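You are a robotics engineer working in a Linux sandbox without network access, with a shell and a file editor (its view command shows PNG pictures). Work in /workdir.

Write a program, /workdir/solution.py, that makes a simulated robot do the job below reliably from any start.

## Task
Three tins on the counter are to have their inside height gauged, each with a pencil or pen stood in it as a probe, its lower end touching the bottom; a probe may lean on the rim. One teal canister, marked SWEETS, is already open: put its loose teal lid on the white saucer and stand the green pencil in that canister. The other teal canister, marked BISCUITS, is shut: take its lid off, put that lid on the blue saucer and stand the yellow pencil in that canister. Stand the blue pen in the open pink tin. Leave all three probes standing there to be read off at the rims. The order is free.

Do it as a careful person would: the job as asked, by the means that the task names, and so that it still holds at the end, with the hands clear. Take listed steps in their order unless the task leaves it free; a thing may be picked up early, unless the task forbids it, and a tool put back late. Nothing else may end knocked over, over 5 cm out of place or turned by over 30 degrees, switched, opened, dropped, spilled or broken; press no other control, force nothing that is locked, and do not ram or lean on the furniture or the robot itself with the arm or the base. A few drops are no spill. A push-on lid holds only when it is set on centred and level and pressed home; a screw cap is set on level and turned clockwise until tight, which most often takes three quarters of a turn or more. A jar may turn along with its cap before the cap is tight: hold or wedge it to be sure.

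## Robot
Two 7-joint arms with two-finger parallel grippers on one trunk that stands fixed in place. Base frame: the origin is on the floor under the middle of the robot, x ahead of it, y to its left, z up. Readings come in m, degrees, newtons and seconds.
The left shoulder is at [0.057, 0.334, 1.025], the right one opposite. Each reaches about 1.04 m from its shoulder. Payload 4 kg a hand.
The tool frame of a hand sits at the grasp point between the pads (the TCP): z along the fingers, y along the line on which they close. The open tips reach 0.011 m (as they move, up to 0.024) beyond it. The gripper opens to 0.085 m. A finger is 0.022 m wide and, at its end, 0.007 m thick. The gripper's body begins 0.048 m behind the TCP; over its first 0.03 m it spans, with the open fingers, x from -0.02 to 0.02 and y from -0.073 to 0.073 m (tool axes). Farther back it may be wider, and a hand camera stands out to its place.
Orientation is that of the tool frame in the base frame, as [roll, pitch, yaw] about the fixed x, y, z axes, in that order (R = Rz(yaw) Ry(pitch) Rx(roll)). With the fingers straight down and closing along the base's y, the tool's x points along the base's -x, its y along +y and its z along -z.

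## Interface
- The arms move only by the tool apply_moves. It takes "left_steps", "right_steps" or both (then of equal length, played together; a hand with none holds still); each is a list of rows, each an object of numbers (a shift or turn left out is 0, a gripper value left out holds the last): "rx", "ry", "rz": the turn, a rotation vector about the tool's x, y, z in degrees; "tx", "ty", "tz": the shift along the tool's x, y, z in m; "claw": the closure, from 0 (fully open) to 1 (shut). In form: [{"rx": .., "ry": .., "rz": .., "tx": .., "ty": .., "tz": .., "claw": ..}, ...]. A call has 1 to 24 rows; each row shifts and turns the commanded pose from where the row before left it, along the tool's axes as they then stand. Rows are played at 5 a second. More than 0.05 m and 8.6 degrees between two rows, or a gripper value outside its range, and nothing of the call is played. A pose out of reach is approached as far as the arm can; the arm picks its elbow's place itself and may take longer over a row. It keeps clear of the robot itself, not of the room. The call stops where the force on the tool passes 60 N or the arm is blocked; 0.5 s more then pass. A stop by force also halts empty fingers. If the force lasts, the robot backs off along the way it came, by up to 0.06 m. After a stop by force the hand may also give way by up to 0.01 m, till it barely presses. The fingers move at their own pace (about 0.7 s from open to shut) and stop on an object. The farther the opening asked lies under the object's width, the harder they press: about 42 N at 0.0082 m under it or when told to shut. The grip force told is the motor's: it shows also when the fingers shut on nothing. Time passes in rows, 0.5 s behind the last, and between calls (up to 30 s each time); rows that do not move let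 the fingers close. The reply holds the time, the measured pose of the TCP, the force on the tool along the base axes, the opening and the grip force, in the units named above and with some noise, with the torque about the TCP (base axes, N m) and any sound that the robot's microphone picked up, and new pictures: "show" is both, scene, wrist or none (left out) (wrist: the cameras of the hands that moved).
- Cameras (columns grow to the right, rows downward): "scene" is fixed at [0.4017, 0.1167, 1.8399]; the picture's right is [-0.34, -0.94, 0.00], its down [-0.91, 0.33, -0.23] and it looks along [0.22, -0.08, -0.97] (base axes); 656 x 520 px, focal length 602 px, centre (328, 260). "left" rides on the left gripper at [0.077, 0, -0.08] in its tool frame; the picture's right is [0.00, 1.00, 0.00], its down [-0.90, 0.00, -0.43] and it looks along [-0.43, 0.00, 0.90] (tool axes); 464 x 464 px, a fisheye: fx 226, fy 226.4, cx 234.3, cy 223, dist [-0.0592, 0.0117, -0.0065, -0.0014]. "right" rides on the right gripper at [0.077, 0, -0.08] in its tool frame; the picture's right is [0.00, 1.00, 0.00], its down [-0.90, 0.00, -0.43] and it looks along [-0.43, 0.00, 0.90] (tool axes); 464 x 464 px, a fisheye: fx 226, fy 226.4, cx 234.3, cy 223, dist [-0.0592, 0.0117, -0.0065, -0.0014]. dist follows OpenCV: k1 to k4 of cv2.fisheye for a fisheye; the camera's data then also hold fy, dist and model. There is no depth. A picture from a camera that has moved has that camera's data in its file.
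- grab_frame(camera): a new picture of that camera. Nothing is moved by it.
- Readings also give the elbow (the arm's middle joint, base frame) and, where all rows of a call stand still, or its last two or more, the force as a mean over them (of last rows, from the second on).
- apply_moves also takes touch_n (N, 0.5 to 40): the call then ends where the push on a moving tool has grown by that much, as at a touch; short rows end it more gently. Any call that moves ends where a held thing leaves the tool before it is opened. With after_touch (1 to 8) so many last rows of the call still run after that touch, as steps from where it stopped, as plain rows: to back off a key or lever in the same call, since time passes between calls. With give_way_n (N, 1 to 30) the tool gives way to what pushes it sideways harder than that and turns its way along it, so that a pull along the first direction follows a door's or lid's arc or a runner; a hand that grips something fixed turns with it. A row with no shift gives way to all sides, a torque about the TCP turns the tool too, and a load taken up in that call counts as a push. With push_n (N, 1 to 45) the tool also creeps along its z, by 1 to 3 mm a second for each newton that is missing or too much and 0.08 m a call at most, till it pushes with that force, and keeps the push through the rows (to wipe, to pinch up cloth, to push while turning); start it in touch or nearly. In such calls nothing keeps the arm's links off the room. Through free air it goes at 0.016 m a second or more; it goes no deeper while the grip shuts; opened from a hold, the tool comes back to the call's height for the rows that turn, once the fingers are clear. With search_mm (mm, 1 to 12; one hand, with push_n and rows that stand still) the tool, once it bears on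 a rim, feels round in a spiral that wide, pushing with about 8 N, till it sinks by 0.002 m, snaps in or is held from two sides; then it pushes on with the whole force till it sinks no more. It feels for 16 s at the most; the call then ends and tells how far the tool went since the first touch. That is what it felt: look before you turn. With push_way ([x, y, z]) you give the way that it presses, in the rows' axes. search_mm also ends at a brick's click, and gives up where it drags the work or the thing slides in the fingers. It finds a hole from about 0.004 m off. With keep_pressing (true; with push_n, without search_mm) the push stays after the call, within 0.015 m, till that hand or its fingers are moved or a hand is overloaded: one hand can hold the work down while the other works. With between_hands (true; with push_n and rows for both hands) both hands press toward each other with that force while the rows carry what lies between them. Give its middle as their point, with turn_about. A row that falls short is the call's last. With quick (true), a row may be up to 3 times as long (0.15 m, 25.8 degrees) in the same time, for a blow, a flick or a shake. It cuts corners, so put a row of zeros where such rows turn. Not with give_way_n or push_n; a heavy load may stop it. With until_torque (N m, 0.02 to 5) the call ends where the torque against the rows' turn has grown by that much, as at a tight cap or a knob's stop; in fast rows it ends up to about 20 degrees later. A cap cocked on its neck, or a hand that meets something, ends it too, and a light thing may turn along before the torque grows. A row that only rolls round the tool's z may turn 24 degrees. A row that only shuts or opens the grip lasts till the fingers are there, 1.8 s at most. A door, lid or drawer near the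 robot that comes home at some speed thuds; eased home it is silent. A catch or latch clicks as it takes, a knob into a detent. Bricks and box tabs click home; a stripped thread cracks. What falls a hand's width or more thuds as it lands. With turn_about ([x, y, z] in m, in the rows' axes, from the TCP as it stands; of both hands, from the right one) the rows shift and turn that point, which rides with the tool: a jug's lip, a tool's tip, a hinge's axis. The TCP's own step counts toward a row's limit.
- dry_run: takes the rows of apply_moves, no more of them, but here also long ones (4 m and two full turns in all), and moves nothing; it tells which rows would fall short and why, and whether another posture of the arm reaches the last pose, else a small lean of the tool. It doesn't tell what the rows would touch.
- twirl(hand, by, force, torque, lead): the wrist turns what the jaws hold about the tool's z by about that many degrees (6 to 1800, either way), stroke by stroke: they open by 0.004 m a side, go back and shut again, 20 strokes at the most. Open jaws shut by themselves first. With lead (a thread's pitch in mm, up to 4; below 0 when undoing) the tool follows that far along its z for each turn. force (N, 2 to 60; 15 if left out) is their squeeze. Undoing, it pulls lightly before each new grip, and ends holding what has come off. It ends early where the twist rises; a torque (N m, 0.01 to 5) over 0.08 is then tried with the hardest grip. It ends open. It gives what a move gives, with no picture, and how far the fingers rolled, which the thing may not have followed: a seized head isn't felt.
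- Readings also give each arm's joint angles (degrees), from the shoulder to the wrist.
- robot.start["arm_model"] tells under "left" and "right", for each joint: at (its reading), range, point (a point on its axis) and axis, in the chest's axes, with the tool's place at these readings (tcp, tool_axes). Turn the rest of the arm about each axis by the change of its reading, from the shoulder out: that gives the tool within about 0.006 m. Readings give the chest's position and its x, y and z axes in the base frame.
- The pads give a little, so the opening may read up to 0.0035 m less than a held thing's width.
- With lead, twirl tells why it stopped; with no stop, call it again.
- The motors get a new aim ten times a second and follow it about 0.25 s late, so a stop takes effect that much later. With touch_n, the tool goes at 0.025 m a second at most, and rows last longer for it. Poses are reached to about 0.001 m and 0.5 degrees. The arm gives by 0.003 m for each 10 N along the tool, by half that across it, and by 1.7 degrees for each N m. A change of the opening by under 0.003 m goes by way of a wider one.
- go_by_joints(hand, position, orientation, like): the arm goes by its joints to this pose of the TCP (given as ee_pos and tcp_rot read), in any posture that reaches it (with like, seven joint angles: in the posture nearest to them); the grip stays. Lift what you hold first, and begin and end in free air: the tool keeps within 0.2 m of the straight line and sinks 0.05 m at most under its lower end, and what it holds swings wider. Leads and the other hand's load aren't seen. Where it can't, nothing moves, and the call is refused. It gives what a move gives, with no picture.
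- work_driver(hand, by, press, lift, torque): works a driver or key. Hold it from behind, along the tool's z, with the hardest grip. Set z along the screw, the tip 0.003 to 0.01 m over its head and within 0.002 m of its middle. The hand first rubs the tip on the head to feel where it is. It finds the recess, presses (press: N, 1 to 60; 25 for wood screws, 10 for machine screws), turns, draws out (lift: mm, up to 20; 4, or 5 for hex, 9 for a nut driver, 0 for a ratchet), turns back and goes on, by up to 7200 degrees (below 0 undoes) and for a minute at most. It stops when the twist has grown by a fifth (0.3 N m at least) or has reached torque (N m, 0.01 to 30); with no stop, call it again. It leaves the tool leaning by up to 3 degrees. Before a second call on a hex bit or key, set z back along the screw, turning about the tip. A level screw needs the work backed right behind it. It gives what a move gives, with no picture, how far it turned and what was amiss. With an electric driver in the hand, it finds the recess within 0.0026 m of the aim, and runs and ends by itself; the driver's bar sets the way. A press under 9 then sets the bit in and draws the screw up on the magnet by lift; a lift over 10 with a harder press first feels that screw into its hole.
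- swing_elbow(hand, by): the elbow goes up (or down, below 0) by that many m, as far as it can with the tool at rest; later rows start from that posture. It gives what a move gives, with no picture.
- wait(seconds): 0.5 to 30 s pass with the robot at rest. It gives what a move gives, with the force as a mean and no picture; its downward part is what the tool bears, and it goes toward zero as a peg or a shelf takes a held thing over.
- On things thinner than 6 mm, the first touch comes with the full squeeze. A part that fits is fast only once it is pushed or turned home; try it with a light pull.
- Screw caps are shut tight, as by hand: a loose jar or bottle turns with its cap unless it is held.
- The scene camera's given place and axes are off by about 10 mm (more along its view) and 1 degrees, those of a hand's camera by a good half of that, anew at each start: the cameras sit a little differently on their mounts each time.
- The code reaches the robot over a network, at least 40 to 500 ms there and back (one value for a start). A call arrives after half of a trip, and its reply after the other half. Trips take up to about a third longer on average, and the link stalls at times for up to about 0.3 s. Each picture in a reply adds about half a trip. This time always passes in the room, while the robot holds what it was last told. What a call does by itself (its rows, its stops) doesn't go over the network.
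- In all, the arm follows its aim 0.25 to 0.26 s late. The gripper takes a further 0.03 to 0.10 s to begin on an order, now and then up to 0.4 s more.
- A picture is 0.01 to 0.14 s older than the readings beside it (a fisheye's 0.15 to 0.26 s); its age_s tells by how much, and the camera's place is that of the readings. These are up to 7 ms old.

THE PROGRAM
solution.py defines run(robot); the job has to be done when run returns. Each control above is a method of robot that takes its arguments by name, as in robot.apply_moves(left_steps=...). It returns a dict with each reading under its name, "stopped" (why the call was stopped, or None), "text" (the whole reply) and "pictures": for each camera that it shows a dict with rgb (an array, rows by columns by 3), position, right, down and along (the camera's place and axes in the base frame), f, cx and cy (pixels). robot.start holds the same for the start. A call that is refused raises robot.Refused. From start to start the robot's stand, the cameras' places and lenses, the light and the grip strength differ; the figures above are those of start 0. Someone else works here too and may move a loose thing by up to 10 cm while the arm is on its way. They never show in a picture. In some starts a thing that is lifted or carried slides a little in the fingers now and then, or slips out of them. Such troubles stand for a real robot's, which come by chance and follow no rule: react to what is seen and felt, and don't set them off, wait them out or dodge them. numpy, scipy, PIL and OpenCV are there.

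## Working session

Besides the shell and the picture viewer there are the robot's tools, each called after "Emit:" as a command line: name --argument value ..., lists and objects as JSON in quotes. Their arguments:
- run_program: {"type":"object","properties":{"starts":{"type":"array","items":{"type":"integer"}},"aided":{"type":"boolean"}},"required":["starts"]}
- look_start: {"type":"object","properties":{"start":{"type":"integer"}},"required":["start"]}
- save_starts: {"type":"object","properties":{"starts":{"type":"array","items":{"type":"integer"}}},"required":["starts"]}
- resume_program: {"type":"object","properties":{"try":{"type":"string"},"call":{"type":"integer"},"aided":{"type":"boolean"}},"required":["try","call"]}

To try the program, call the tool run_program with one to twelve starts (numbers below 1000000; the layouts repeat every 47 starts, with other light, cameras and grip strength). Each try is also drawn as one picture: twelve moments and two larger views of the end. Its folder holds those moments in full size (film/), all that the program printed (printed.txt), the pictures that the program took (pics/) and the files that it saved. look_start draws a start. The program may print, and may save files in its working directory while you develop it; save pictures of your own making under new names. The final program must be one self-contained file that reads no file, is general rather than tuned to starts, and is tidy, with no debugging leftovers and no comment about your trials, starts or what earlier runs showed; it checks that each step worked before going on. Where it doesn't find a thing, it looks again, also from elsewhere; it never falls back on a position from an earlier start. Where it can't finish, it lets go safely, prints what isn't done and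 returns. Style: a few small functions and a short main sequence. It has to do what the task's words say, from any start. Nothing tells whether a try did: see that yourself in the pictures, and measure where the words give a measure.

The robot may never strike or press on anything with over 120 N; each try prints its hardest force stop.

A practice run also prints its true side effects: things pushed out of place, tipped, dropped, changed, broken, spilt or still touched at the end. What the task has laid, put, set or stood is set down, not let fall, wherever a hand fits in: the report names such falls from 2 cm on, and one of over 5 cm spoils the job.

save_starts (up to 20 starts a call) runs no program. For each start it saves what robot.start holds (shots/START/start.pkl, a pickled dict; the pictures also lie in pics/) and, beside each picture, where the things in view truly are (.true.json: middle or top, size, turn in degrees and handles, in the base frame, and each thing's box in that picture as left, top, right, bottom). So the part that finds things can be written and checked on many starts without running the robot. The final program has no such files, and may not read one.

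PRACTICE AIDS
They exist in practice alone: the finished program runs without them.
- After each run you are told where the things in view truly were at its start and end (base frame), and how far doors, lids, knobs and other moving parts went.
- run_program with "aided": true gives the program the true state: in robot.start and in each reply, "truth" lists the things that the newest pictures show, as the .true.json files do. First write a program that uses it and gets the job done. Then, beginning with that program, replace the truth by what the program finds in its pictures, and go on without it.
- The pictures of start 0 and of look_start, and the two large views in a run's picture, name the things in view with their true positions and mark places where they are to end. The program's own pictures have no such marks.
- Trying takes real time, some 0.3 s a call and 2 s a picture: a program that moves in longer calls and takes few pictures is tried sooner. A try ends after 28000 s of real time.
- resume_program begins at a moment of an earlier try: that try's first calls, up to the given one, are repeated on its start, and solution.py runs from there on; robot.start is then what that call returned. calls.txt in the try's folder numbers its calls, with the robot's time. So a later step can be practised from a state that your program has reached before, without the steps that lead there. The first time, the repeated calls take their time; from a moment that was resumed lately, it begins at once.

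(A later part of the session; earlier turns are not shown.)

```bash
cd /workdir/dev; wc -l p*.py; cat p1_see.py
```

```text
  272 p1_old.py
  335 p1_see.py
  180 p2_move.py
  389 p3_job.py
   60 p4_dev.py
   21 p5_drop.py
 1257 total
"""Puts two lids on their saucers and stands three probes in their tins."""
from collections import Counter, namedtuple
from contextlib import suppress
from dataclasses import dataclass
from itertools import chain, combinations, pairwise, product

import cv2
import numpy as np
from scipy.ndimage import gaussian_filter1d, maximum_filter, maximum_filter1d
from scipy.optimize import least_squares
from scipy.spatial.transform import Rotation

AHEAD, LEFT, UP = np.eye(3)
COUNTER_GUESS = 0.76
WORK_MIDDLE, WORK_HALF = (0.7, 0.0), (0.34, 0.62)

# Hue, its tolerance and the least saturation, with the counter taken as white.
HUES = {"teal": (183, 13, 0.08), "blue": (224, 14, 0.15), "green": (122, 30, 0.08), "yellow": (47, 9, 0.14),
        "wood": (31, 10, 0.18), "pink": (355, 20, 0.08),
        "shaded blue": (228, 22, 0.13), "shaded green": (115, 32, 0.08), "shaded yellow": (45, 20, 0.17)}
LID_RADIUS, KNOB_WIDTH, KNOB_OVER_RIM = 0.0505, 0.022, 0.023
KNOB_ON_COUNTER, KNOB_ON_SAUCER, KNOB_ON_CANISTER = 0.039, 0.052, 0.175
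TIN_FLOOR = 0.004

Sighting = namedtuple("Sighting", "score at way tin", defaults=[None, None])


class Setback(Exception):
    """A step did not work out; everything is looked at afresh before it is tried again."""


# ---------------------------------------------------------------- seeing

def unit(v):
    return v / max(np.linalg.norm(v), 1e-9)


def apart(a, b):
    """Distance in the plane of the counter."""
    return np.linalg.norm((np.asarray(a) - b)[..., :2], axis=-1)


def grid(middle, half, step, u=AHEAD, v=LEFT):
    a, b = (np.arange(-round(h / step), round(h / step) + 1) * step for h in half)
    return middle + a[:, None, None] * u + b[None, :, None] * v


def ring(radius):
    angles = np.linspace(0, 2 * np.pi, 72, endpoint=False)[:, None]
    return radius * (np.cos(angles) * AHEAD + np.sin(angles) * LEFT)


class Camera:
    """The geometry of one picture, corrected by the camera's mounting error (shift, turn)."""

    def __init__(self, picture, mount=np.zeros(6)):
        axes = np.array([picture[k] for k in ("right", "down", "along")])
        self.position = np.array(picture["position"]) + mount[:3] @ axes
        self.axes = Rotation.from_rotvec(mount[3:]).as_matrix() @ axes
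        self.focal = np.array([picture["f"], picture.get("fy", picture["f"])])
        self.centre = np.array([picture["cx"], picture["cy"]]) - 0.5
        self.lens = [*picture["dist"][::-1], 1] if "dist" in picture else None

    def bend(self, angle):
        return np.tan(angle) if self.lens is None else angle * np.polyval(self.lens, angle ** 2)

    def pixels(self, points):
        local = (points - self.position) @ self.axes.T
        side = np.linalg.norm(local[..., :2], axis=-1, keepdims=True) + 1e-9
        angle = np.minimum(np.arctan2(side, local[..., 2:]), 1.4)
        return self.centre + self.focal * local[..., :2] / side * self.bend(angle)

    def ray(self, pixel):
        offset = (pixel - self.centre) / self.focal
        angles = np.linspace(0, 1.3, 500)
        angle = np.interp(np.linalg.norm(offset), self.bend(angles), angles)
        return np.array([*np.sin(angle) * unit(offset), np.cos(angle)]) @ self.axes

    def sample(self, image, points):
        uv = self.pixels(points).astype(np.float32)
        return cv2.remap(image, uv[..., 0], uv[..., 1], cv2.INTER_LINEAR)


class View(Camera):
    """A picture balanced on the counter's colour, with a map from 0 to 1 for each colour of interest."""

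    def __init__(self, picture, mount, counter):
        super().__init__(picture, mount)
        self.counter = counter
        plain = self.sample(picture["rgb"], grid([*WORK_MIDDLE, counter], WORK_HALF, 0.01)).reshape(-1, 3) + 1.0
        light = plain.sum(axis=1)
        self.rgb = (picture["rgb"] / np.median(plain[light >= 0.75 * np.percentile(light, 98)], axis=0)).astype("f")
        hue, sat, val = cv2.split(cv2.cvtColor(self.rgb, cv2.COLOR_RGB2HSV))
        vivid = sat * np.minimum(val / 0.6, 1) * (val < 1.15)
        self.maps = {name: np.clip(2 - np.abs((hue - mid + 180) % 360 - 180) / wide * 1.5, 0, 1)
                     * np.clip((vivid - least) / 0.1, 0, 1) for name, (mid, wide, least) in HUES.items()}
        self.maps["dark"] = np.clip((0.58 - val) / 0.12, 0, 1) * np.clip((0.4 - sat) / 0.1, 0, 1) * (val > 0.04)
        self.maps["white"] = np.clip((val - 0.7) / 0.15, 0, 1) * np.clip((0.17 - sat) / 0.05, 0, 1)

    def share(self, colour, points):
        return self.sample(self.maps[colour], points)


def shared_marks(shots):
    """Rays (in camera axes) to marks that two pictures both show, as (index, index, rays, rays)."""
    plane, marks = grid([0.78, 0, COUNTER_GUESS], (0.34, 0.55), 0.0015), []
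    sift = cv2.SIFT_create(contrastThreshold=0.02, enable_precise_upscale=True)
    for _, picture in shots:
        camera = Camera(picture)
        keys, looks = sift.detectAndCompute(camera.sample(picture["rgb"], plane), None)
        spots = plane[0, 0] + 0.0015 * np.array([(key.pt[1], key.pt[0], 0) for key in keys]).reshape(-1, 3)
        marks.append((spots, (spots - camera.position) @ camera.axes.T, looks))
    for (i, one), (j, other) in combinations([m for m in enumerate(marks) if len(m[1][0]) > 1], 2):
        found = [(m.queryIdx, m.trainIdx) for m, n in cv2.BFMatcher().knnMatch(one[2], other[2], k=2)
                 if m.distance < 0.8 * n.distance and apart(one[0][m.queryIdx], other[0][m.trainIdx]) < 0.05]
        if found:
            a, b = np.array(found).T
            yield i, j, one[1][a], other[1][b]


def calibrate(shots):
    """Fits each camera's mounting error so that rays to shared marks meet; also gives the counter's height."""
    names, pairs = sorted({name for name, _ in shots}), list(shared_marks(shots))
    spread = np.repeat([0.006, 0.012], 3)

    def mounts(x):
        return dict(zip(names, x.reshape(-1, 6) * spread))

    def meetings(x):
        cameras, rows = [Camera(picture, mounts(x)[name]) for name, picture in shots], []
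        for i, j, a, b in pairs:
            u, v, base = a @ cameras[i].axes, b @ cameras[j].axes, cameras[j].position - cameras[i].position
            normal = np.cross(u, v)
            size = np.linalg.norm(normal, axis=1) + 1e-9
            height = cameras[i].position[2] + u[:, 2] * np.sum(np.cross(base, v) * normal, axis=1) / size ** 2
            rows.append(np.column_stack([normal @ base / size, height]))
        return np.vstack(rows).T

    x = np.zeros(6 * len(names))
    for scale in (6, 2, 0.7):
        x = least_squares(lambda x: np.r_[meetings(x)[0] / 0.001, np.tile(0.25 * x, 24)], x,
                          loss="cauchy", f_scale=scale, max_nfev=25).x
    gaps, heights = meetings(x)
    levels = COUNTER_GUESS + np.arange(-0.06, 0.06, 0.0005)
    votes = np.exp(-((heights[np.abs(gaps) < 0.001, None] - levels) / 0.002) ** 2).sum(axis=0)
    return mounts(x), levels[votes.argmax()] - 0.0005


def rim_distance(dish, offsets, turn):
    """How far points lie outside (+) or inside (-) the rim, seen from above."""
    c, s = np.cos(turn), np.sin(turn)
    q = np.abs(offsets[..., :2] @ np.array([[c, -s], [s, c]])) - (dish.half - dish.corner)
    return np.linalg.norm(np.maximum(q, 0), axis=-1) + np.minimum(q.max(axis=-1), 0) - dish.corner


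def wall_fits(view, dish, at):
    """Whether the tin's outside, where this view shows it, has the tin's colour."""
    outward = ring(1.0)
    wall = at + dish.half * outward - np.linspace(0.3, 0.8, 6)[:, None, None] * dish.height * UP
    facing = outward @ unit(view.position - wall.mean(axis=(0, 1))) - dish.half / np.linalg.norm(view.position - at)
    if np.sum(facing > 0.35) < 6:
        return True
    teal = view.share("teal", wall[:, facing > 0.35]).mean()
    return teal > 0.15 if dish.colour == "teal" else teal < 0.3


def sight_dish(view, dish, middle, half):
    """Matches of the rim's outline and of the colour just inside it."""
    step, is_tin = 0.0015, dish.is_tin
    plane = grid([*middle[:2], view.counter + dish.height], np.add(half, 1.3 * dish.half), step)
    top = cv2.GaussianBlur(view.sample(view.rgb, plane), (0, 0), 0.8)
    gx, gy = np.gradient(top, axis=(0, 1))
    strength = np.sum(gx ** 2 + gy ** 2, axis=-1) + (0.004 if is_tin else 0.0005)
    edges = np.sum(gx ** 2 - gy ** 2, axis=-1) / strength, np.sum(2 * gx * gy, axis=-1) / strength
    inside = view.share("dark" if is_tin else dish.colour, plane)
    patch, found = grid(np.zeros(3), [1.35 * dish.half] * 2, step), []
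    for turn in np.radians(np.arange(-45, 45, 5) if dish.corner < dish.half else [0]):
        distance = rim_distance(dish, patch, turn)
        nx, ny = np.gradient(distance / step)
        line, band = np.exp(-(distance / 0.0015) ** 2), (distance < -0.002) & (distance > -0.2 * dish.half)
        edge = sum(cv2.filter2D(e, -1, k * line / line.sum()) for e, k in zip(edges, (nx ** 2 - ny ** 2, 2 * nx * ny)))
        score = edge * np.clip(cv2.filter2D(inside, -1, band / band.sum()) / 0.6, 0, 1)
        score[np.any(np.abs(plane[..., :2] - middle[:2]) > half, axis=-1)] = 0
        peaks = np.argwhere((score == maximum_filter(score, 21)) & (score > 0.2))
        found += [Sighting(score[i, j], plane[i, j]) for i, j in peaks]
    return [f for f in found if not is_tin or wall_fits(view, dish, f.at)]


def sight_lids(view, middle, half):
    """Wooden knobs within teal discs; the size of the disc tells whether it sits on a canister."""
    _, _, stats, pixels = cv2.connectedComponentsWithStats(np.uint8(view.maps["wood"] > 0.5))
    for pixel in pixels[(stats[:, 4] > 15) & (stats[:, 4] < 2500)]:
        ray = view.ray(pixel)
        if ray[2] > -0.5:
            continue
        heights = np.r_[np.arange(-0.015, 0.035, 0.001) + KNOB_ON_COUNTER,
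                        np.arange(-0.02, 0.03, 0.001) + KNOB_ON_CANISTER]
        knobs = view.position + np.outer((view.counter + heights - view.position[2]) / ray[2], ray)
        rims = (knobs - KNOB_OVER_RIM * UP)[:, None]
        inner, outer = (view.share("teal", rims + ring(LID_RADIUS + d)).mean(axis=1) for d in (-0.003, 0.003))
        best = gaussian_filter1d(inner - outer, 3).argmax()
        collar, knob = (view.share(c, knobs[best] + ring(r)[None]).mean() for c, r in (("teal", 0.018), ("wood", 0.006)))
        level = KNOB_ON_CANISTER if heights[best] > 0.1 else KNOB_ON_COUNTER
        at = knobs[best] + ray * (level - heights[best]) / ray[2]
        if collar > 0.4 and knob > 0.5 and np.all(np.abs(at[:2] - middle[:2]) < half):
            yield Sighting((inner - outer)[best], at, ray)


def streaks(view, colour, plane, step):
    """A colour in a plane, less all patches of it that are too wide to be a probe."""
    share = view.share(colour, plane)
    disc = cv2.getStructuringElement(cv2.MORPH_ELLIPSE, (round(0.011 / step) * 2 + 1,) * 2)
    return cv2.morphologyEx(share, cv2.MORPH_TOPHAT, disc)


def fit_probe(view, probe, at, way, normal):
    """Refines a rough line in the plane with this normal, and slides the probe's bands along it."""
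    step = 0.001
    for width in (0.012, 0.008):
        strip = grid(at, (0.6 * probe.length, 0.024), step, way, np.cross(normal, way))
        near = np.abs((strip - at) @ np.cross(normal, way)) < width
        weights = (streaks(view, probe.colour, strip, step) * near).ravel() + 1e-9
        at = np.average(strip.reshape(-1, 3), axis=0, weights=weights)
        way = np.linalg.eigh(np.cov(strip.reshape(-1, 3).T, aweights=weights))[1][:, -1]
    along = np.arange(-0.012, probe.length + 0.012, step)
    for way in (way, -way):
        strip = grid(at, (probe.length, 0.003), step, way, np.cross(normal, way))
        total = 0
        for colour, begin, end in probe.bands:
            share = view.share(colour, strip).max(axis=1)
            band = (along >= begin) & (along < end)
            beside = ~band & (along > begin - 0.012) & (along < end + 0.012)
            total = total + np.correlate(share, 1.0 * band - 0.7 * beside, "valid")
        best = gaussian_filter1d(total, 1.5).argmax()
        middle = at + way * (best * step + 0.012 - probe.length / 2)
        yield Sighting(total[best] * step / sum(end - begin for _, begin, end in probe.bands), middle, way)


def sight_probe(view, probe, middle, half, u=AHEAD, v=LEFT, turns=range(0, 180, 3)):
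    """Matches of the probe in the plane through `middle` that u and v span."""
    step, (_, begin, end) = 0.002, probe.bands[0]
    plane = grid(middle, np.add(half, probe.length / 2), step, u, v)
    share, patch = streaks(view, probe.colour, plane, step), grid(np.zeros(3), [(end - begin) / 2] * 2, step)
    found = []
    for turn in np.radians(turns):
        way = np.array([np.cos(turn), np.sin(turn), 0])
        line = np.exp(-(patch @ np.cross(UP, way) / 0.002) ** 2) * (np.abs(patch @ way) < (end - begin) / 2)
        score = cv2.filter2D(share, -1, line / line.sum())
        best = np.unravel_index(score.argmax(), score.shape)
        found.append((score[best], plane[best], way[0] * u + way[1] * v))
    found.sort(key=lambda f: -f[0])
    rough = [f for k, f in enumerate(found) if f[0] > 0.2 and all(np.linalg.norm(f[1] - g[1]) > 0.04 for g in found[:k])]
    return [fit for _, at, way in rough[:3] for fit in fit_probe(view, probe, at, way, np.cross(u, v))]


def shown_inside(view, probe, tin):
    """The length of the probe that shows in the tin's mouth from above; where it is expected, its eraser counts too."""
    step = 0.001
    mouth = grid(tin.at, [tin.half + 0.04] * 2, step)
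    shown = (streaks(view, f"shaded {probe.colour}", mouth, step) > 0.5) & (apart(mouth, tin.at) < tin.half)
    if tin is probe.tin and tin.colour != "pink":
        shown |= (streaks(view, "pink", mouth, step) > 0.5) & (apart(mouth, tin.at) < tin.half + 0.016)
    return shown.sum() * step ** 2 / probe.width * (unit(view.position - tin.at)[2] > 0.7)


# ---------------------------------------------------------------- the things

@dataclass(eq=False)
class Dish:
    """A saucer or a tin. Its rim is a rounded square (a circle if corner == half); `at` is the rim's middle."""
    name: str
    colour: str
    half: float
    corner: float
    height: float
    at: np.ndarray = None
    FAIR, SURE = 0.3, 0.52

    @property
    def is_tin(self):
        return self.height > 0.05

    def sight(self, view, middle, half):
        return sight_dish(view, self, middle, half)

    def balls(self):
        radius = self.half + 0.42 * (self.half - self.corner) + 0.002
        return np.array([[*self.at - radius * UP, radius]])


@dataclass(eq=False)
class Lid:
    """`at` is the middle of the knob. Until it is first seen, only its height tells it from its twin."""
    name: str
    first_height: float
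    at: np.ndarray = None
    width = KNOB_WIDTH
    FAIR, SURE = 0.25, 0.35

    def sight(self, view, middle, half):
        return [s for s in sight_lids(view, middle, half)
                if not self.first_height or abs(s.at[2] - view.counter - self.first_height) < 0.03]

    def balls(self):
        skirt = self.at + ring(LID_RADIUS - 0.012)[::6] + (0.012 - KNOB_ON_COUNTER) * UP
        return np.insert([*skirt, self.at - 0.006 * UP], 3, 0.012, axis=1)


@dataclass(eq=False)
class Probe:
    """Bands are (colour, from, to), measured from the blunt end. `at` is its middle, `way` points to its tip."""
    name: str
    length: float
    radius: float
    bands: tuple
    at: np.ndarray = None
    way: np.ndarray = None
    tin: Dish = None
    HALF_HIDDEN, FAIR, SURE = 0.45, 0.6, 0.78

    @property
    def colour(self):
        return self.bands[0][0]

    @property
    def width(self):
        return 2 * self.radius

    def sight(self, view, middle, half):
        return sight_probe(view, self, np.array([*middle[:2], view.counter + self.radius]), half)

    def balls(self):
        if self.tin:
            return self.tin.balls() + [0, 0, 0.02, 0.01]
        return np.insert(self.at + np.linspace(-0.5, 0.5, 15)[:, None] * self.length * self.way, 3, self.radius, axis=1)
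```

```bash
cd /workdir/dev; cat p2_move.py
```

```text
# ---------------------------------------------------------------- moving

REACH, WRIST_BEHIND_TCP = 0.725, 0.31
FULL_OPENING, FINGER_ROOM = 0.085, 0.022
EASY_POSTURE = [-45, 22, -15, 80, 5, 70, 45]
FINGERTIP_CORNERS = np.array([[0.011, 0, 0.024], [-0.011, 0, 0.024]])


@dataclass
class Pose:
    at: np.ndarray
    axes: np.ndarray

    def outer(self, points):
        """Points in tool axes, in the base frame."""
        return self.at + points @ self.axes.T

    def inner(self, points):
        """Points of the base frame, in tool axes."""
        return (points - self.at) @ self.axes

    def shifted(self, by):
        return Pose(self.at + by, self.axes)


@dataclass
class Load:
    """A held thing: the tool's pose and the opening when it was taken, and how it lies in tool axes."""
    thing: object
    taken: Pose
    width: float
    at: np.ndarray
    way: np.ndarray


def bearing(v):
    return np.degrees(np.arctan2(v[1], v[0]))


def turn_z(degrees):
    return Rotation.from_euler("z", degrees, degrees=True).as_matrix()


def pointing(heading, tilt, roll=0.0):
    """Tool axes for fingers tilted from straight down toward a heading; with no roll the camera is on top."""
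    return Rotation.from_euler("ZYZ", [heading, 180 - tilt, 180 + roll], degrees=True).as_matrix()


def aimed(axes, point, place):
    """The pose that brings a point given in tool axes to a place."""
    return Pose(place - axes @ point, axes)


def glide(start, goal, step=0.03, pivot=np.zeros(3), long_way=False):
    """Poses up to the goal: the pivot (in tool axes) goes straight while the fingers swing over and twist."""
    across = np.cross(start.axes[:, 2], goal.axes[:, 2])
    swing = unit(across) * np.arctan2(np.linalg.norm(across), start.axes[:, 2] @ goal.axes[:, 2])
    twist = bearing(goal.axes[:, 0] @ Rotation.from_rotvec(swing).as_matrix() @ start.axes)
    twist -= 360 * np.sign(twist) * long_way
    begin, end = start.outer(pivot), goal.outer(pivot)
    count = int(max(np.linalg.norm(end - begin) / step, np.hypot(np.degrees(np.linalg.norm(swing)), twist) / 8)) + 1
    return [aimed(Rotation.from_rotvec(swing * u).as_matrix() @ start.axes @ turn_z(twist * u), pivot,
                  begin + u * (end - begin)) for u in np.arange(1, count + 1) / count]


def rows_through(poses):
    return [dict(zip(("tx", "ty", "tz", "rx", "ry", "rz"), map(float, [
        *a.inner(b.at), *Rotation.from_matrix(a.axes.T @ b.axes).as_rotvec(degrees=True)]))) for a, b in pairwise(poses)]


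def hand_balls(opening):
    """Balls (x, y, z, radius) in tool axes that cover the gripper, its camera and the wrist."""
    y = opening / 2
    finger = [(0.006, y + 0.004, 0.018, 0.006), (-0.006, y + 0.004, 0.018, 0.006), (0, y + 0.005, 0.002, 0.011),
              (0, y + 0.012, -0.022, 0.017), (0, 0.04 + y / 3, -0.055, 0.021)]
    body = [(0, 0, -0.075, 0.035), (0, 0, -0.115, 0.05), (0, 0, -0.17, 0.05), (0, 0, -0.24, 0.055), (0, 0, -0.31, 0.06),
            (0.07, 0, -0.095, 0.035), (0.05, 0, -0.17, 0.04), (-0.05, 0, -0.12, 0.028)]
    return np.vstack([finger, np.multiply(finger, (1, -1, 1, 1)), body])


def needed_lift(pose, balls, obstacles, margin, floor=-np.inf):
    """How far the tool has to rise for its balls to clear the floor and the column under each obstacle ball."""
    centres, radii = pose.outer(balls[:, :3]), balls[:, 3]
    gaps = np.maximum(apart(centres[:, None], obstacles[:, :3]) - obstacles[:, 3], 0)
    overlap = (radii[:, None] + margin) ** 2 - gaps ** 2
    tops = np.where(overlap > 0, obstacles[:, 2] + obstacles[:, 3] + np.sqrt(np.abs(overlap)), -np.inf)
    return max(np.max(np.maximum(tops.max(axis=1, initial=-np.inf), floor + radii) - centres[:, 2]), 0)


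class Hand:
    def __init__(self, robot, side):
        self.robot, self.side, self.outward = robot, side, 1 if side == "left" else -1
        self.shoulder = np.array([0.057, 0.334 * self.outward, 1.025])
        self.reading, self.load = robot.start, None

    @property
    def pose(self):
        turn = Rotation.from_euler("xyz", self.reading[f"{self.side}_tcp_rot"], degrees=True)
        return Pose(np.array(self.reading[f"{self.side}_ee_pos"]), turn.as_matrix())

    @property
    def width(self):
        return self.reading[f"{self.side}_width"]

    def heading(self, place):
        return bearing(place - self.shoulder)

    def reaches(self, pose):
        return np.linalg.norm(pose.outer(-WRIST_BEHIND_TCP * UP) - self.shoulder) < REACH

    def balls(self):
        balls = hand_balls(self.width)
        if not self.load:
            return balls
        held = self.load.thing.balls()
        return np.vstack([balls, np.column_stack([self.load.taken.inner(held[:, :3]), held[:, 3]])])

    def play(self, rows, **options):
        self.reading = self.robot.apply_moves(**{f"{self.side}_steps": rows}, **options)
        if self.load and (self.width < self.load.width / 2 or "left the tool" in (self.reading["stopped"] or "")):
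            lost = self.load.thing
            lost.at = None
            self.open(lost.width + FINGER_ROOM)
            raise Setback(f"the {lost.name} slipped out of the fingers")

    def winds_up(self, poses):
        """Whether following the poses would twist the wrist to near the ends of its joints."""
        *_, forearm, bend, roll = self.reading[f"{self.side}_joint angles"]
        twist = sum(row["rz"] for row in rows_through([self.pose, *poses]))
        return abs(roll + forearm * np.cos(np.radians(bend)) + self.outward * twist) > 250

    def can_follow(self, poses):
        some = [poses[k] for k in np.unique(np.linspace(0, len(poses) - 1, 24).astype(int))]
        reply = self.robot.dry_run(**{f"{self.side}_steps": rows_through([self.pose, *some])})
        return "fall short" not in reply["text"]

    def follow(self, poses, **options):
        """Plays the poses in turn; tells whether a touch that was asked for ended the move."""
        while poses:
            poses = glide(self.pose, poses[0], 0.048) + poses[1:]
            now, poses = poses[:24], poses[24:]
            self.play(rows_through([self.pose, *now]), **options)
            if self.reading["stopped"] and options:
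                return True
            if (self.reading["stopped"] or np.linalg.norm(self.pose.at - now[-1].at) > 0.015
                    or Rotation.from_matrix(self.pose.axes.T @ now[-1].axes).magnitude() > 0.1):
                raise Setback(f"the {self.side} hand did not get through: {self.reading['stopped'] or 'out of reach'}")
        return False

    def move(self, goal, step=0.03, pivot=np.zeros(3), **options):
        return self.follow(glide(self.pose, goal, step, pivot), **options)

    def touch_down(self, goal, slack):
        """Sinks straight to the goal and a little past it, until it touches; gives its height over the goal."""
        self.move(goal.shifted(min(0.035, self.pose.at[2] - goal.at[2]) * UP), 0.02)
        if not self.move(goal.shifted(0.008 * UP), 0.004, touch_n=3):
            self.move(goal.shifted(-slack * UP), 0.001, touch_n=2.5)
        return self.pose.at[2] - goal.at[2]

    def unwind(self, pose):
        """Goes to a pose by the joints, which takes out the odd postures that straight moves drift into."""
        with suppress(self.robot.Refused):
            self.reading = self.robot.go_by_joints(
                hand=self.side, position=pose.at.tolist(), like=EASY_POSTURE,
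                orientation=Rotation.from_matrix(pose.axes).as_euler("xyz", degrees=True).tolist())

    def open(self, opening):
        self.load = None
        self.play([{"claw": 1 - opening / FULL_OPENING}])

    def take(self, thing):
        self.play([{"claw": 1}])
        if abs(self.width - thing.width) > 0.004:
            self.open(thing.width + FINGER_ROOM)
            raise Setback(f"the fingers missed the {thing.name}")
        taken = self.pose.shifted(self.pose.axes[:, 1] * self.pose.inner(thing.at)[1])
        way = unit(getattr(thing, "way", -UP) @ taken.axes * (1, 0, 1))
        self.load = Load(thing, taken, self.width, taken.inner(thing.at), way)
```

```bash
cd /workdir/dev; cat p3_job.py; cat p4_dev.py p5_drop.py build.py ed.py
```

```text
# ---------------------------------------------------------------- the counter as a whole

# Where the left hand looks from, as (place, heading, tilt, roll); the right hand mirrors it.
LOOKOUTS = [((0.64, 0.12, 1.05), -15, 20, 10), ((0.50, 0.00, 1.05), -35, 35, 0), ((0.60, 0.20, 1.05), -30, 50, -30),
            ((0.62, 0.34, 1.05), 0, 25, 0), ((0.60, 0.10, 1.05), -20, 20, 100), ((0.58, 0.14, 1.06), 0, 0, 170)]
PARKED = (0.48, 0.60, 1.10), 30, 10, 45
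TRAVEL_HEIGHT, CARRY_HEIGHT = 0.2, 0.025


def station(hand, place, heading, tilt, roll):
    return Pose(np.multiply(place, (1, hand.outward, 1)), pointing(heading * hand.outward, tilt, roll * hand.outward))


class Bench:
    """The two hands, and the things on the counter as the pictures last showed them."""

    def __init__(self, robot, things, shut_tin):
        self.robot, self.hands = robot, [Hand(robot, "left"), Hand(robot, "right")]
        self.things, self.shut_tin = things, shut_tin
        self.counter, self.mounts, self.clear_spots = COUNTER_GUESS, {}, []

    def placed(self, kind=object):
        held = [hand.load.thing for hand in self.hands if hand.load]
        return [thing for thing in self.things if isinstance(thing, kind) and thing.at is not None and thing not in held]

    def is_shut(self, thing):
        return thing is self.shut_tin and (thing.at is None or any(apart(lid.at, thing.at) < 0.04 for lid in self.placed(Lid)))

    def obstacles(self, but=None):
        return np.vstack([np.empty((0, 4))] + [thing.balls() for thing in self.placed() if thing is not but])

    def route(self, hand, goal, long_way):
        """Poses that rise straight, cross over all that is in the way and sink as near to the goal as is safe."""
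        path = [hand.pose, *glide(hand.pose, goal, pivot=hand.load.at if hand.load else np.zeros(3), long_way=long_way)]
        balls, obstacles = hand.balls(), self.obstacles()
        height = CARRY_HEIGHT if hand.load or apart(hand.pose.at, goal.at) < 0.06 else TRAVEL_HEIGHT
        lifts = maximum_filter1d([needed_lift(pose, balls, obstacles, 0.012, self.counter + height) for pose in path], 3)
        end = goal.shifted(needed_lift(goal, balls, obstacles, 0.012, self.counter + CARRY_HEIGHT) * UP)
        path = [hand.pose, *(pose.shifted(lift * UP) for pose, lift in zip(path, lifts)), end]
        return [pose for a, b in pairwise(path) for pose in glide(a, b, 0.045)]

    def travel(self, hand, *goals):
        """Takes the easiest route that the arm can follow to one of the goals."""
        routes = [self.route(hand, *choice) for choice in product(goals, (False, True))]
        for route in sorted(routes, key=lambda route: (hand.winds_up(route), len(route))):
            if hand.can_follow(route):
                return hand.follow(route)
        raise Setback(f"the {hand.side} arm has no way to its goal")

    def park(self):
        """Takes the empty hands out to the sides."""
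        for hand in self.hands:
            goal = station(hand, *PARKED)
            if hand.load or np.linalg.norm(hand.pose.at - goal.at) < 0.01:
                continue
            try:
                self.travel(hand, goal)
            except Setback:
                hand.move(hand.pose.shifted(max(self.counter + TRAVEL_HEIGHT + 0.06 - hand.pose.at[2], 0) * UP))
            hand.unwind(goal)
            hand.open(FULL_OPENING)

    def tour(self):
        """Brings the cameras to one view of the counter after the other, and yields each one's name."""
        for hand in self.hands:
            for lookout in LOOKOUTS:
                with suppress(Setback):
                    self.travel(hand, station(hand, *lookout))
                    yield hand.side
            self.park()
        yield "scene"

    def picture(self, camera):
        return self.robot.grab_frame(camera=camera)["pictures"][camera]

    def view(self, camera):
        return View(self.picture(camera), self.mounts[camera], self.counter)

    def sighting(self, view, thing, everywhere=False):
        """The best sighting that is not another thing's; away from the last known place it has to be a sure one."""
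        rivals = [other for other in self.placed(type(thing)) if other is not thing]
        area = (WORK_MIDDLE, WORK_HALF) if everywhere else (thing.at, (0.12, 0.12))
        found = [s for s in thing.sight(view, *area)
                 if s.score > (thing.FAIR if not everywhere and apart(s.at, thing.at) < 0.015 else thing.SURE)]
        if not isinstance(thing, Probe):
            found = [s for s in found if all(apart(s.at, other.at) > 0.06 for other in rivals)]
        elif not found or thing.tin and not everywhere:
            tins = set(self.placed(Dish) if everywhere else [thing.tin]) - {None, *(other.tin for other in rivals)}
            found = [Sighting(shown_inside(view, thing, tin), tin.at, -UP, tin)
                     for tin in tins if tin.is_tin and not self.is_shut(tin)]
            found = [s for s in found if s.score > 0.005]
        return max(found, key=lambda s: s.score, default=None)

    def note(self, thing, sighting):
        thing.at = sighting.at
        if isinstance(thing, Probe):
            thing.way, thing.tin = sighting.way, sighting.tin
        elif isinstance(thing, Lid):
            thing.first_height = None
            if thing.at[2] > self.counter + 0.1:
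                self.shut_tin.at = thing.at + (self.shut_tin.height - KNOB_ON_CANISTER) * UP
            elif any(apart(dish.at, thing.at) < dish.half for dish in self.placed(Dish)):
                thing.at = thing.at + sighting.way / sighting.way[2] * (KNOB_ON_SAUCER - KNOB_ON_COUNTER)

    def look(self, view):
        """Updates the things that the view shows near their last places, and gives them."""
        seen = set()
        for thing in self.placed():
            if not self.is_shut(thing) and (sighting := self.sighting(view, thing)):
                self.note(thing, sighting)
                seen.add(thing)
        return seen

    def find(self, views):
        """Goes through views until each thing was seen near its last place, or elsewhere by two views that agree."""
        missing = {thing: [] for thing in self.things}
        for view in views:
            seen = self.look(view)
            for thing, earlier in list(missing.items()):
                if thing in seen or self.is_shut(thing):
                    del missing[thing]
                elif sighting := self.sighting(view, thing, everywhere=True):
                    if any(np.linalg.norm(sighting.at - at) < 0.02 for at in earlier):
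                        self.note(thing, sighting)
                        del missing[thing]
                    earlier.append(sighting.at)
            if not missing:
                break
        return set(missing)

    def get_bearings(self):
        """Calibrates the cameras on a tour and finds the things in its pictures."""
        self.park()
        shots = [(camera, self.picture(camera)) for camera in self.tour()]
        self.mounts, self.counter = calibrate(shots)
        self.find(View(picture, self.mounts[camera], self.counter) for camera, picture in reversed(shots))
        self.clear_spots = [thing.at for thing in self.placed((Probe, Lid)) if thing.at[2] < self.counter + 0.05]

    def survey(self):
        """Looks from above with the hands out of the way, then from elsewhere; gives the things not found."""
        self.park()
        missing = self.find(map(self.view, chain(["scene"], self.tour())))
        self.park()
        return missing


# ---------------------------------------------------------------- taking and setting down

TURNS = 0, 20, -20, 40, -40, 60, -60
KNOB_IN_HAND = np.array([0, 0, 0.014])
HOVERS = (0, 0, 0.07), (-0.03, 0.05, 0.11), (-0.03, -0.05, 0.11)


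def first_free(bench, hand, poses, opening, but):
    """The first of the poses that is in reach and has room for the hand."""
    balls, obstacles = hand_balls(opening), bench.obstacles(but)
    return next((pose for pose in poses if needed_lift(pose, balls, obstacles, 0.004) == 0
                 and hand.reaches(pose) and hand.reaches(pose.shifted(max(bench.counter + 0.23 - pose.at[2], 0.06) * UP))), None)


def grips(hand, thing):
    """Poses to take the thing in, the best first: a lid by its knob, a probe by its blunt end, else anywhere."""
    if isinstance(thing, Lid):
        for tilt, turn in product((30, 45, 15), TURNS):
            yield aimed(pointing(hand.heading(thing.at) + turn, tilt), KNOB_IN_HAND, thing.at)
        return
    at_end = [(0.009 - thing.length / 2, tilt, 180) for tilt in (15, 22, 8)]
    elsewhere = product(sorted(np.linspace(-0.4, 0.4, 9) * thing.length, key=abs), (0, 15, -15, 30, -30), (0, 180))
    for along, tilt, roll in chain(at_end, elsewhere):
        axes = pointing(bearing(thing.way), tilt, roll)
        corner = min(FINGERTIP_CORNERS, key=lambda c: axes[2] @ c)
        yield aimed(axes, corner, thing.at + along * thing.way - thing.radius * UP)


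def best_grip(bench, hand, thing):
    return first_free(bench, hand, grips(hand, thing), thing.width + FINGER_ROOM, thing)


def fit_to_stand(probe, at, way):
    """Whether a probe that lies so in tool axes sticks out far enough, and slantwise, to reach a tin's bottom."""
    return way[0] < -0.7 and way[2] > 0.05 and (at - FINGERTIP_CORNERS[0]) @ way > probe.length / 2 - 0.022


def choose_hand(bench, thing, dish):
    def drawbacks(hand):
        grip = best_grip(bench, hand, thing)
        unfit = grip is None or isinstance(thing, Probe) and not fit_to_stand(thing, grip.inner(thing.at), thing.way @ grip.axes)
        return grip is None, unfit, apart(hand.shoulder, dish.at)
    return min(bench.hands, key=drawbacks)


def approach(bench, hand, thing):
    """Hovers over the thing until a fresh picture agrees with the aim; gives the grip."""
    hovers, grip = list(HOVERS), best_grip(bench, hand, thing)
    for _ in range(5):
        if not (grip and hovers):
            break
        bench.travel(hand, grip.shifted(hovers[0]))
        if thing not in bench.look(bench.view(hand.side)):
            hovers.pop(0)
            continue
        aim, grip = grip, best_grip(bench, hand, thing)
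        if grip and apart(aim.at, grip.at) < 0.015:
            return grip
    raise Setback(f"the {hand.side} hand finds no grip on the {thing.name}")


def pick_up(bench, hand, thing):
    grip = approach(bench, hand, thing)
    hand.open(thing.width + FINGER_ROOM)
    bench.travel(hand, grip)
    if hand.touch_down(grip, 0.008 if isinstance(thing, Probe) else 0) > 0.007:
        raise Setback(f"the fingers met something over the {thing.name}")
    if hand.reading["stopped"]:
        hand.move(hand.pose.shifted(0.001 * UP))
    hand.take(thing)
    hand.move(hand.pose.shifted(0.02 * UP), 0.006)


def release(hand, opening):
    thing, at, way = hand.load.thing, hand.pose.outer(hand.load.at), hand.pose.axes @ hand.load.way
    hand.open(opening)
    thing.at = at
    if isinstance(thing, Probe):
        thing.way = way


def put_aside(bench, hand):
    """Sets the load down on the roomiest of the spots known to be counter, a probe pointing ahead."""
    load, thing = hand.load, hand.load.thing
    is_probe = isinstance(thing, Probe)
    turn = turn_z(-bearing(thing.way) if is_probe else 0)
    height, obstacles = bench.counter + (thing.radius if is_probe else KNOB_ON_COUNTER), bench.obstacles()

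    def room(spot):
        balls = spot + (thing.balls()[:, :3] - thing.at) @ turn.T
        return min(np.min(apart(balls[:, None], obstacles[:, :3]) - obstacles[:, 3]), 0.06) - 0.05 * apart(spot, thing.at)

    spots = [np.array([x + 0.01, y + aside, height]) for x, y, _ in bench.clear_spots for aside in (0, 0.04, -0.04)]
    goal = aimed(turn @ load.taken.axes, load.at, max(spots, key=room))
    bench.park()
    try:
        bench.travel(hand, goal)
        hand.touch_down(goal, 0.012)
    except Setback:
        if not hand.load:
            raise
        hand.move(hand.pose.shifted((bench.counter - hand.pose.at[2]) * UP), 0.003, touch_n=3)
    release(hand, thing.width + FINGER_ROOM)


def watch(bench, hand, dish):
    """The free hand looks from the side at the dish and the load; a probe may have slid in the fingers."""
    watcher, load = next(other for other in bench.hands if other is not hand), hand.load
    for turn, height in (75, 0.26), (55, 0.32), (90, 0.32):
        heading = bearing(hand.pose.axes[:, 2]) + hand.outward * turn
        place = np.array([*dish.at[:2], bench.counter + height]) - turn_z(heading) @ AHEAD * 0.25
        bench.travel(watcher, Pose(place, pointing(heading, 15 + np.degrees(np.arctan2(0.29, height + 0.1 - dish.height)))))
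        view, pose = bench.view(watcher.side), hand.pose
        if dish not in bench.look(view):
            continue
        if isinstance(load.thing, Lid):
            return
        found = sight_probe(view, load.thing, pose.outer(load.at), (0.03, 0.05), -pose.axes[:, 0], pose.axes[:, 2], range(-15, 60, 3))
        found = [s for s in found if s.score > load.thing.HALF_HIDDEN and s.way[2] < 0]
        if found:
            best = max(found, key=lambda s: s.score)
            load.at, load.way = pose.inner(best.at), best.way @ pose.axes
            return
    raise Setback(f"the {load.thing.name} is not seen over the {dish.name}")


def line_up(bench, hand, dish, goals):
    """Brings the load over the dish until the free hand's picture agrees with the aim; gives the goal."""
    agreed = False
    for _ in range(5):
        goal = first_free(bench, hand, goals(bench, hand, dish), hand.width, dish)
        if goal is None:
            break
        bench.travel(hand, goal)
        if agreed:
            return goal
        aim = dish.at
        watch(bench, hand, dish)
        agreed = apart(aim, dish.at) < 0.015
    raise Setback(f"the {hand.side} hand cannot bring the {hand.load.thing.name} to the {dish.name}")


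# ---------------------------------------------------------------- the steps

TRIES = 10


def seats(bench, hand, saucer):
    """Poses that rest the held lid, level, in the middle of the saucer."""
    load = hand.load
    for turn in TURNS:
        axes = turn_z(hand.heading(saucer.at) + turn - bearing(load.taken.axes[:, 2])) @ load.taken.axes
        yield aimed(axes, load.at, saucer.at + (KNOB_ON_SAUCER - saucer.height) * UP)


def put_lid(bench, hand, saucer):
    seat = line_up(bench, hand, saucer, seats)
    if abs(hand.touch_down(seat, 0.014)) > 0.012:
        raise Setback(f"the lid did not come to rest on the {saucer.name}")
    release(hand, KNOB_WIDTH + FINGER_ROOM)
    hand.move(hand.pose.shifted(0.04 * UP), 0.01)


def stances(bench, hand, tin):
    """Poses that put the held probe's tip on the middle of the tin's bottom, leaning almost to the rim."""
    load, probe, depth = hand.load, hand.load.thing, tin.height - TIN_FLOOR
    if fit_to_stand(probe, load.at, load.way):
        lean = np.arctan2(tin.half - probe.radius - 0.006, depth)
        for turn in TURNS:
            axes = pointing(hand.heading(tin.at) + turn, 90 - np.degrees(lean + np.arcsin(load.way[2])))
            yield aimed(axes, load.at + load.way * probe.length / 2, tin.at - depth * UP)


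def stand_probe(bench, hand, tin):
    load, probe = hand.load, hand.load.thing
    stance = next(stances(bench, hand, tin), None)
    if stance is None:
        raise Setback(f"the {probe.name} has to be laid straight and taken by its end")
    bench.travel(hand, *(aimed(stance.axes, load.at, probe.at + aside * LEFT) for aside in (0, 0.03, -0.03)))
    bench.look(bench.view(hand.side))
    stance = line_up(bench, hand, tin, stances)
    if abs(hand.touch_down(stance, 0.032)) > 0.028:
        raise Setback(f"the {probe.name} did not come to the bottom of the {tin.name}")
    release(hand, probe.width + 0.01)
    probe.tin = tin
    hand.move(hand.pose.shifted(0.02 * UP - 0.03 * hand.pose.axes[:, 2]), 0.01)


def is_done(bench, thing, dish):
    return thing.tin is dish if isinstance(thing, Probe) else apart(thing.at, dish.at) < 0.02


def attempt(bench, place, thing, dish):
    """One try at a step; whatever is still held after a setback is set down."""
    hand = choose_hand(bench, thing, dish)
    try:
        pick_up(bench, hand, thing)
        place(bench, hand, dish)
    except Setback as why:
        print(f"Setback: {why}.")
        if hand.load:
            with suppress(Setback):
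                put_aside(bench, hand)


def work_through(bench, steps):
    """Looks, tries the first step that is not seen to be done, and so on; yields the undone steps after each look."""
    tries = Counter()
    while True:
        missing = bench.survey()
        undone = [step for step in steps if missing.intersection(step) or not is_done(bench, *step[1:])]
        yield undone
        possible = [step for step in undone
                    if tries[step] < TRIES and not missing.intersection(step) and not bench.is_shut(step[2])]
        if not possible:
            return
        tries[possible[0]] += 1
        attempt(bench, *possible[0])


def pencil(colour):
    return Probe(f"{colour} pencil", 0.172, 0.004, ((colour, 0.023, 0.159), ("pink", 0.0, 0.009)))


def run(robot):
    white, blue = (Dish(f"{colour} saucer", colour, 0.0745, 0.0745, 0.019) for colour in ("white", "blue"))
    sweets, biscuits = (Dish(f"{mark} canister", "teal", 0.047, 0.047, 0.15) for mark in ("SWEETS", "BISCUITS"))
    tin = Dish("pink tin", "pink", 0.0355, 0.012, 0.113)
    pen = Probe("blue pen", 0.142, 0.005, (("blue", 0.008, 0.091), ("dark", 0.091, 0.124)))
    steps = [(put_lid, Lid("SWEETS lid", KNOB_ON_COUNTER), white), (put_lid, Lid("BISCUITS lid", KNOB_ON_CANISTER), blue),
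             (stand_probe, pen, tin), (stand_probe, pencil("green"), sweets), (stand_probe, pencil("yellow"), biscuits)]
    bench = Bench(robot, [dish for *_, dish in steps] + [thing for _, thing, _ in steps], biscuits)
    undone = steps
    try:
        bench.get_bearings()
        for undone in work_through(bench, steps):
            print(f"Steps seen to be done: {len(steps) - len(undone)} of {len(steps)}.")
    except (Setback, robot.Refused) as why:
        print(f"Giving up: {why}.")
    for _, thing, dish in undone:
        print(f"Not done: the {thing.name} to the {dish.name}.")


# ---- dev wrapper (not in the final program)
import pickle, time, traceback, copy
_print = print
def print(*a):
    if not str(a[0]).startswith('Steps seen'): _print(*a)
_LOG = []; _T = {'truth': None, 't': 0, 'cam': None, 'n': 0}
class _R:
    def __init__(s, r): s._r = r; s.start = r.start; s.Refused = r.Refused
    def __getattr__(s, k):
        f = getattr(s._r, k)
        def g(**kw):
            out = f(**kw); _T['n'] += 1; _T['t'] = out.get('t', _T['t'])
            if k == 'grab_frame': _T['truth'] = out.get('truth'); _T['cam'] = kw['camera']
            e = {a: b for a, b in out.items() if a not in ('pictures', 'text', 'truth')}
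            if k == 'dry_run' or 'sound' in out.get('text', '') or 'heard' in out.get('text', ''): e['text'] = out['text']
            if k == 'grab_frame': e['truth'] = out.get('truth')
            _LOG.append(('call', _T['n'], k, {a: (len(b) if 'steps' in a else b) for a, b in kw.items()}, e))
            return out
        return g
_look = Bench.look
def _look2(s, view):
    before = copy.deepcopy(s.things); held = [h.load.thing.name for h in s.hands if h.load]
    seen = _look(s, view)
    _LOG.append(('look', _T['n'], _T['cam'], [vars(t) | {'tin': getattr(getattr(t, 'tin', None), 'name', None)} for t in before],
                 {t.name: (t.at, getattr(t, 'way', None), getattr(getattr(t, 'tin', None), 'name', None)) for t in seen}, held, s.mounts, s.counter, _T['truth']))
    for t, b in zip(s.things, before):
        if t in seen and b.at is not None and not getattr(b, 'tin', None) and apart(t.at, b.at) > 0.032: print(f"  [{_T['n']}] {_T['cam']}: {t.name} jumped {np.round((t.at - b.at) * 1000)[:2]}")
    if 0 and _T['cam'] == 'scene' and s.clear_spots:
        m = [t.name for t in s.things if t not in seen and not s.is_shut(t)]
        if m: print(f"  [{_T['n']}] scene misses {m}")
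    return seen
Bench.look = _look2
_attempt = attempt
def attempt(bench, place, thing, dish):
    _print(f"[{_T['n']}] {thing.name};", end=' '); _attempt(bench, place, thing, dish)
_td = Hand.touch_down
def _td2(s, goal, slack):
    h = _td(s, goal, slack); _LOG.append(('touch', _T['n'], h, s.load and s.load.thing.name, s.load and (s.load.at, s.load.way)))
    if abs(h) > 0.009: print(f"  [{_T['n']}] touch {h*1000:.1f} mm", s.load and s.load.thing.name)
    return h
Hand.touch_down = _td2
_watch = watch
def watch(bench, hand, dish):
    a, w = hand.load.at, hand.load.way; _watch(bench, hand, dish)
    d = np.degrees(np.arcsin(hand.load.way[2]) - np.arcsin(w[2]))
    _LOG.append(('held', _T['n'], hand.load.thing.name, hand.load.at - a, d))
    if abs(d) > 3 or np.linalg.norm(hand.load.at - a) > 0.008: print(f"  [{_T['n']}] in hand: {np.round((hand.load.at - a) * 1000)} {d:.1f} deg")
_run = run
def run(robot):
    try: _run(_R(robot))
    except Exception: print(f"[{_T['n']}]", traceback.format_exc()[-900:])
    finally: print(f"end [{_T['n']}] t={_T['t']:.0f} cpu={time.process_time():.0f}"); pickle.dump(_LOG, open('log.pkl', 'wb'))
_survey = Bench.survey
def _survey2(s):
    m = _survey(s)
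    if m: print(f"  [{_T['n']}] missing {[t.name for t in m]}")
    return m
Bench.survey = _survey2


# ---- dev harness: lets go of each thing once at a random moment, to exercise the recovery
_play = Hand.play; _take = Hand.take; _H = {'rng': None, 'left': None, 'done': set()}
def _take2(s, thing):
    if _H['rng'] is None: _H['rng'] = np.random.default_rng(int(s.robot.start['pictures']['scene']['rgb'].sum()))
    _H['left'] = None; _take(s, thing)
    if thing.name not in _H['done'] and _H['rng'].random() < (0.8 if 'BISC' in thing.name else 0.5):
        _H['left'] = int(_H['rng'].integers(5, 15) if isinstance(thing, Lid) else _H['rng'].integers(24, 41))
    _H['done'].add(thing.name)
def _play2(s, rows, **options):
    if s.load and _H['left'] is not None and not options and 'claw' not in rows[0]:
        if _H['left'] < len(rows):
            k = min(_H['left'], 21); _H['left'] = None
            rows = rows[:k + 2]; rows[k] = rows[k] | {'claw': 1 - (s.load.width + 0.008) / FULL_OPENING}
            r = s.robot.apply_moves(**{f"{s.side}_steps": rows})
            _print(f"DROP at {np.round(r[s.side + '_ee_pos'], 2)}", end=' ')
            return _play(s, [{'claw': 1}])
        _H['left'] -= len(rows)
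    return _play(s, rows, **options)
Hand.play = _play2; Hand.take = _take2
import sys,os
os.chdir(os.path.dirname(os.path.abspath(__file__)))
parts=['p1_see.py','p2_move.py','p3_job.py']
core=''.join(open(p).read() for p in parts)
open('core.py','w').write(core)
open('../solution.py','w').write(core+('' if 'final' in sys.argv else open('p4_dev.py').read())+(open('p5_drop.py').read() if 'drop' in sys.argv else ''))
def ed(f,*pairs):
    s=open(f).read()
    for a,b in zip(pairs[::2],pairs[1::2]):
        assert s.count(a)==1,(f,s.count(a),a[:80]); s=s.replace(a,b)
    open(f,'w').write(s)
def between(f,a,b,new):
    s=open(f).read(); i=s.index(a); j=s.index(b,i) if b else len(s); open(f,'w').write(s[:i]+new+s[j:])
```

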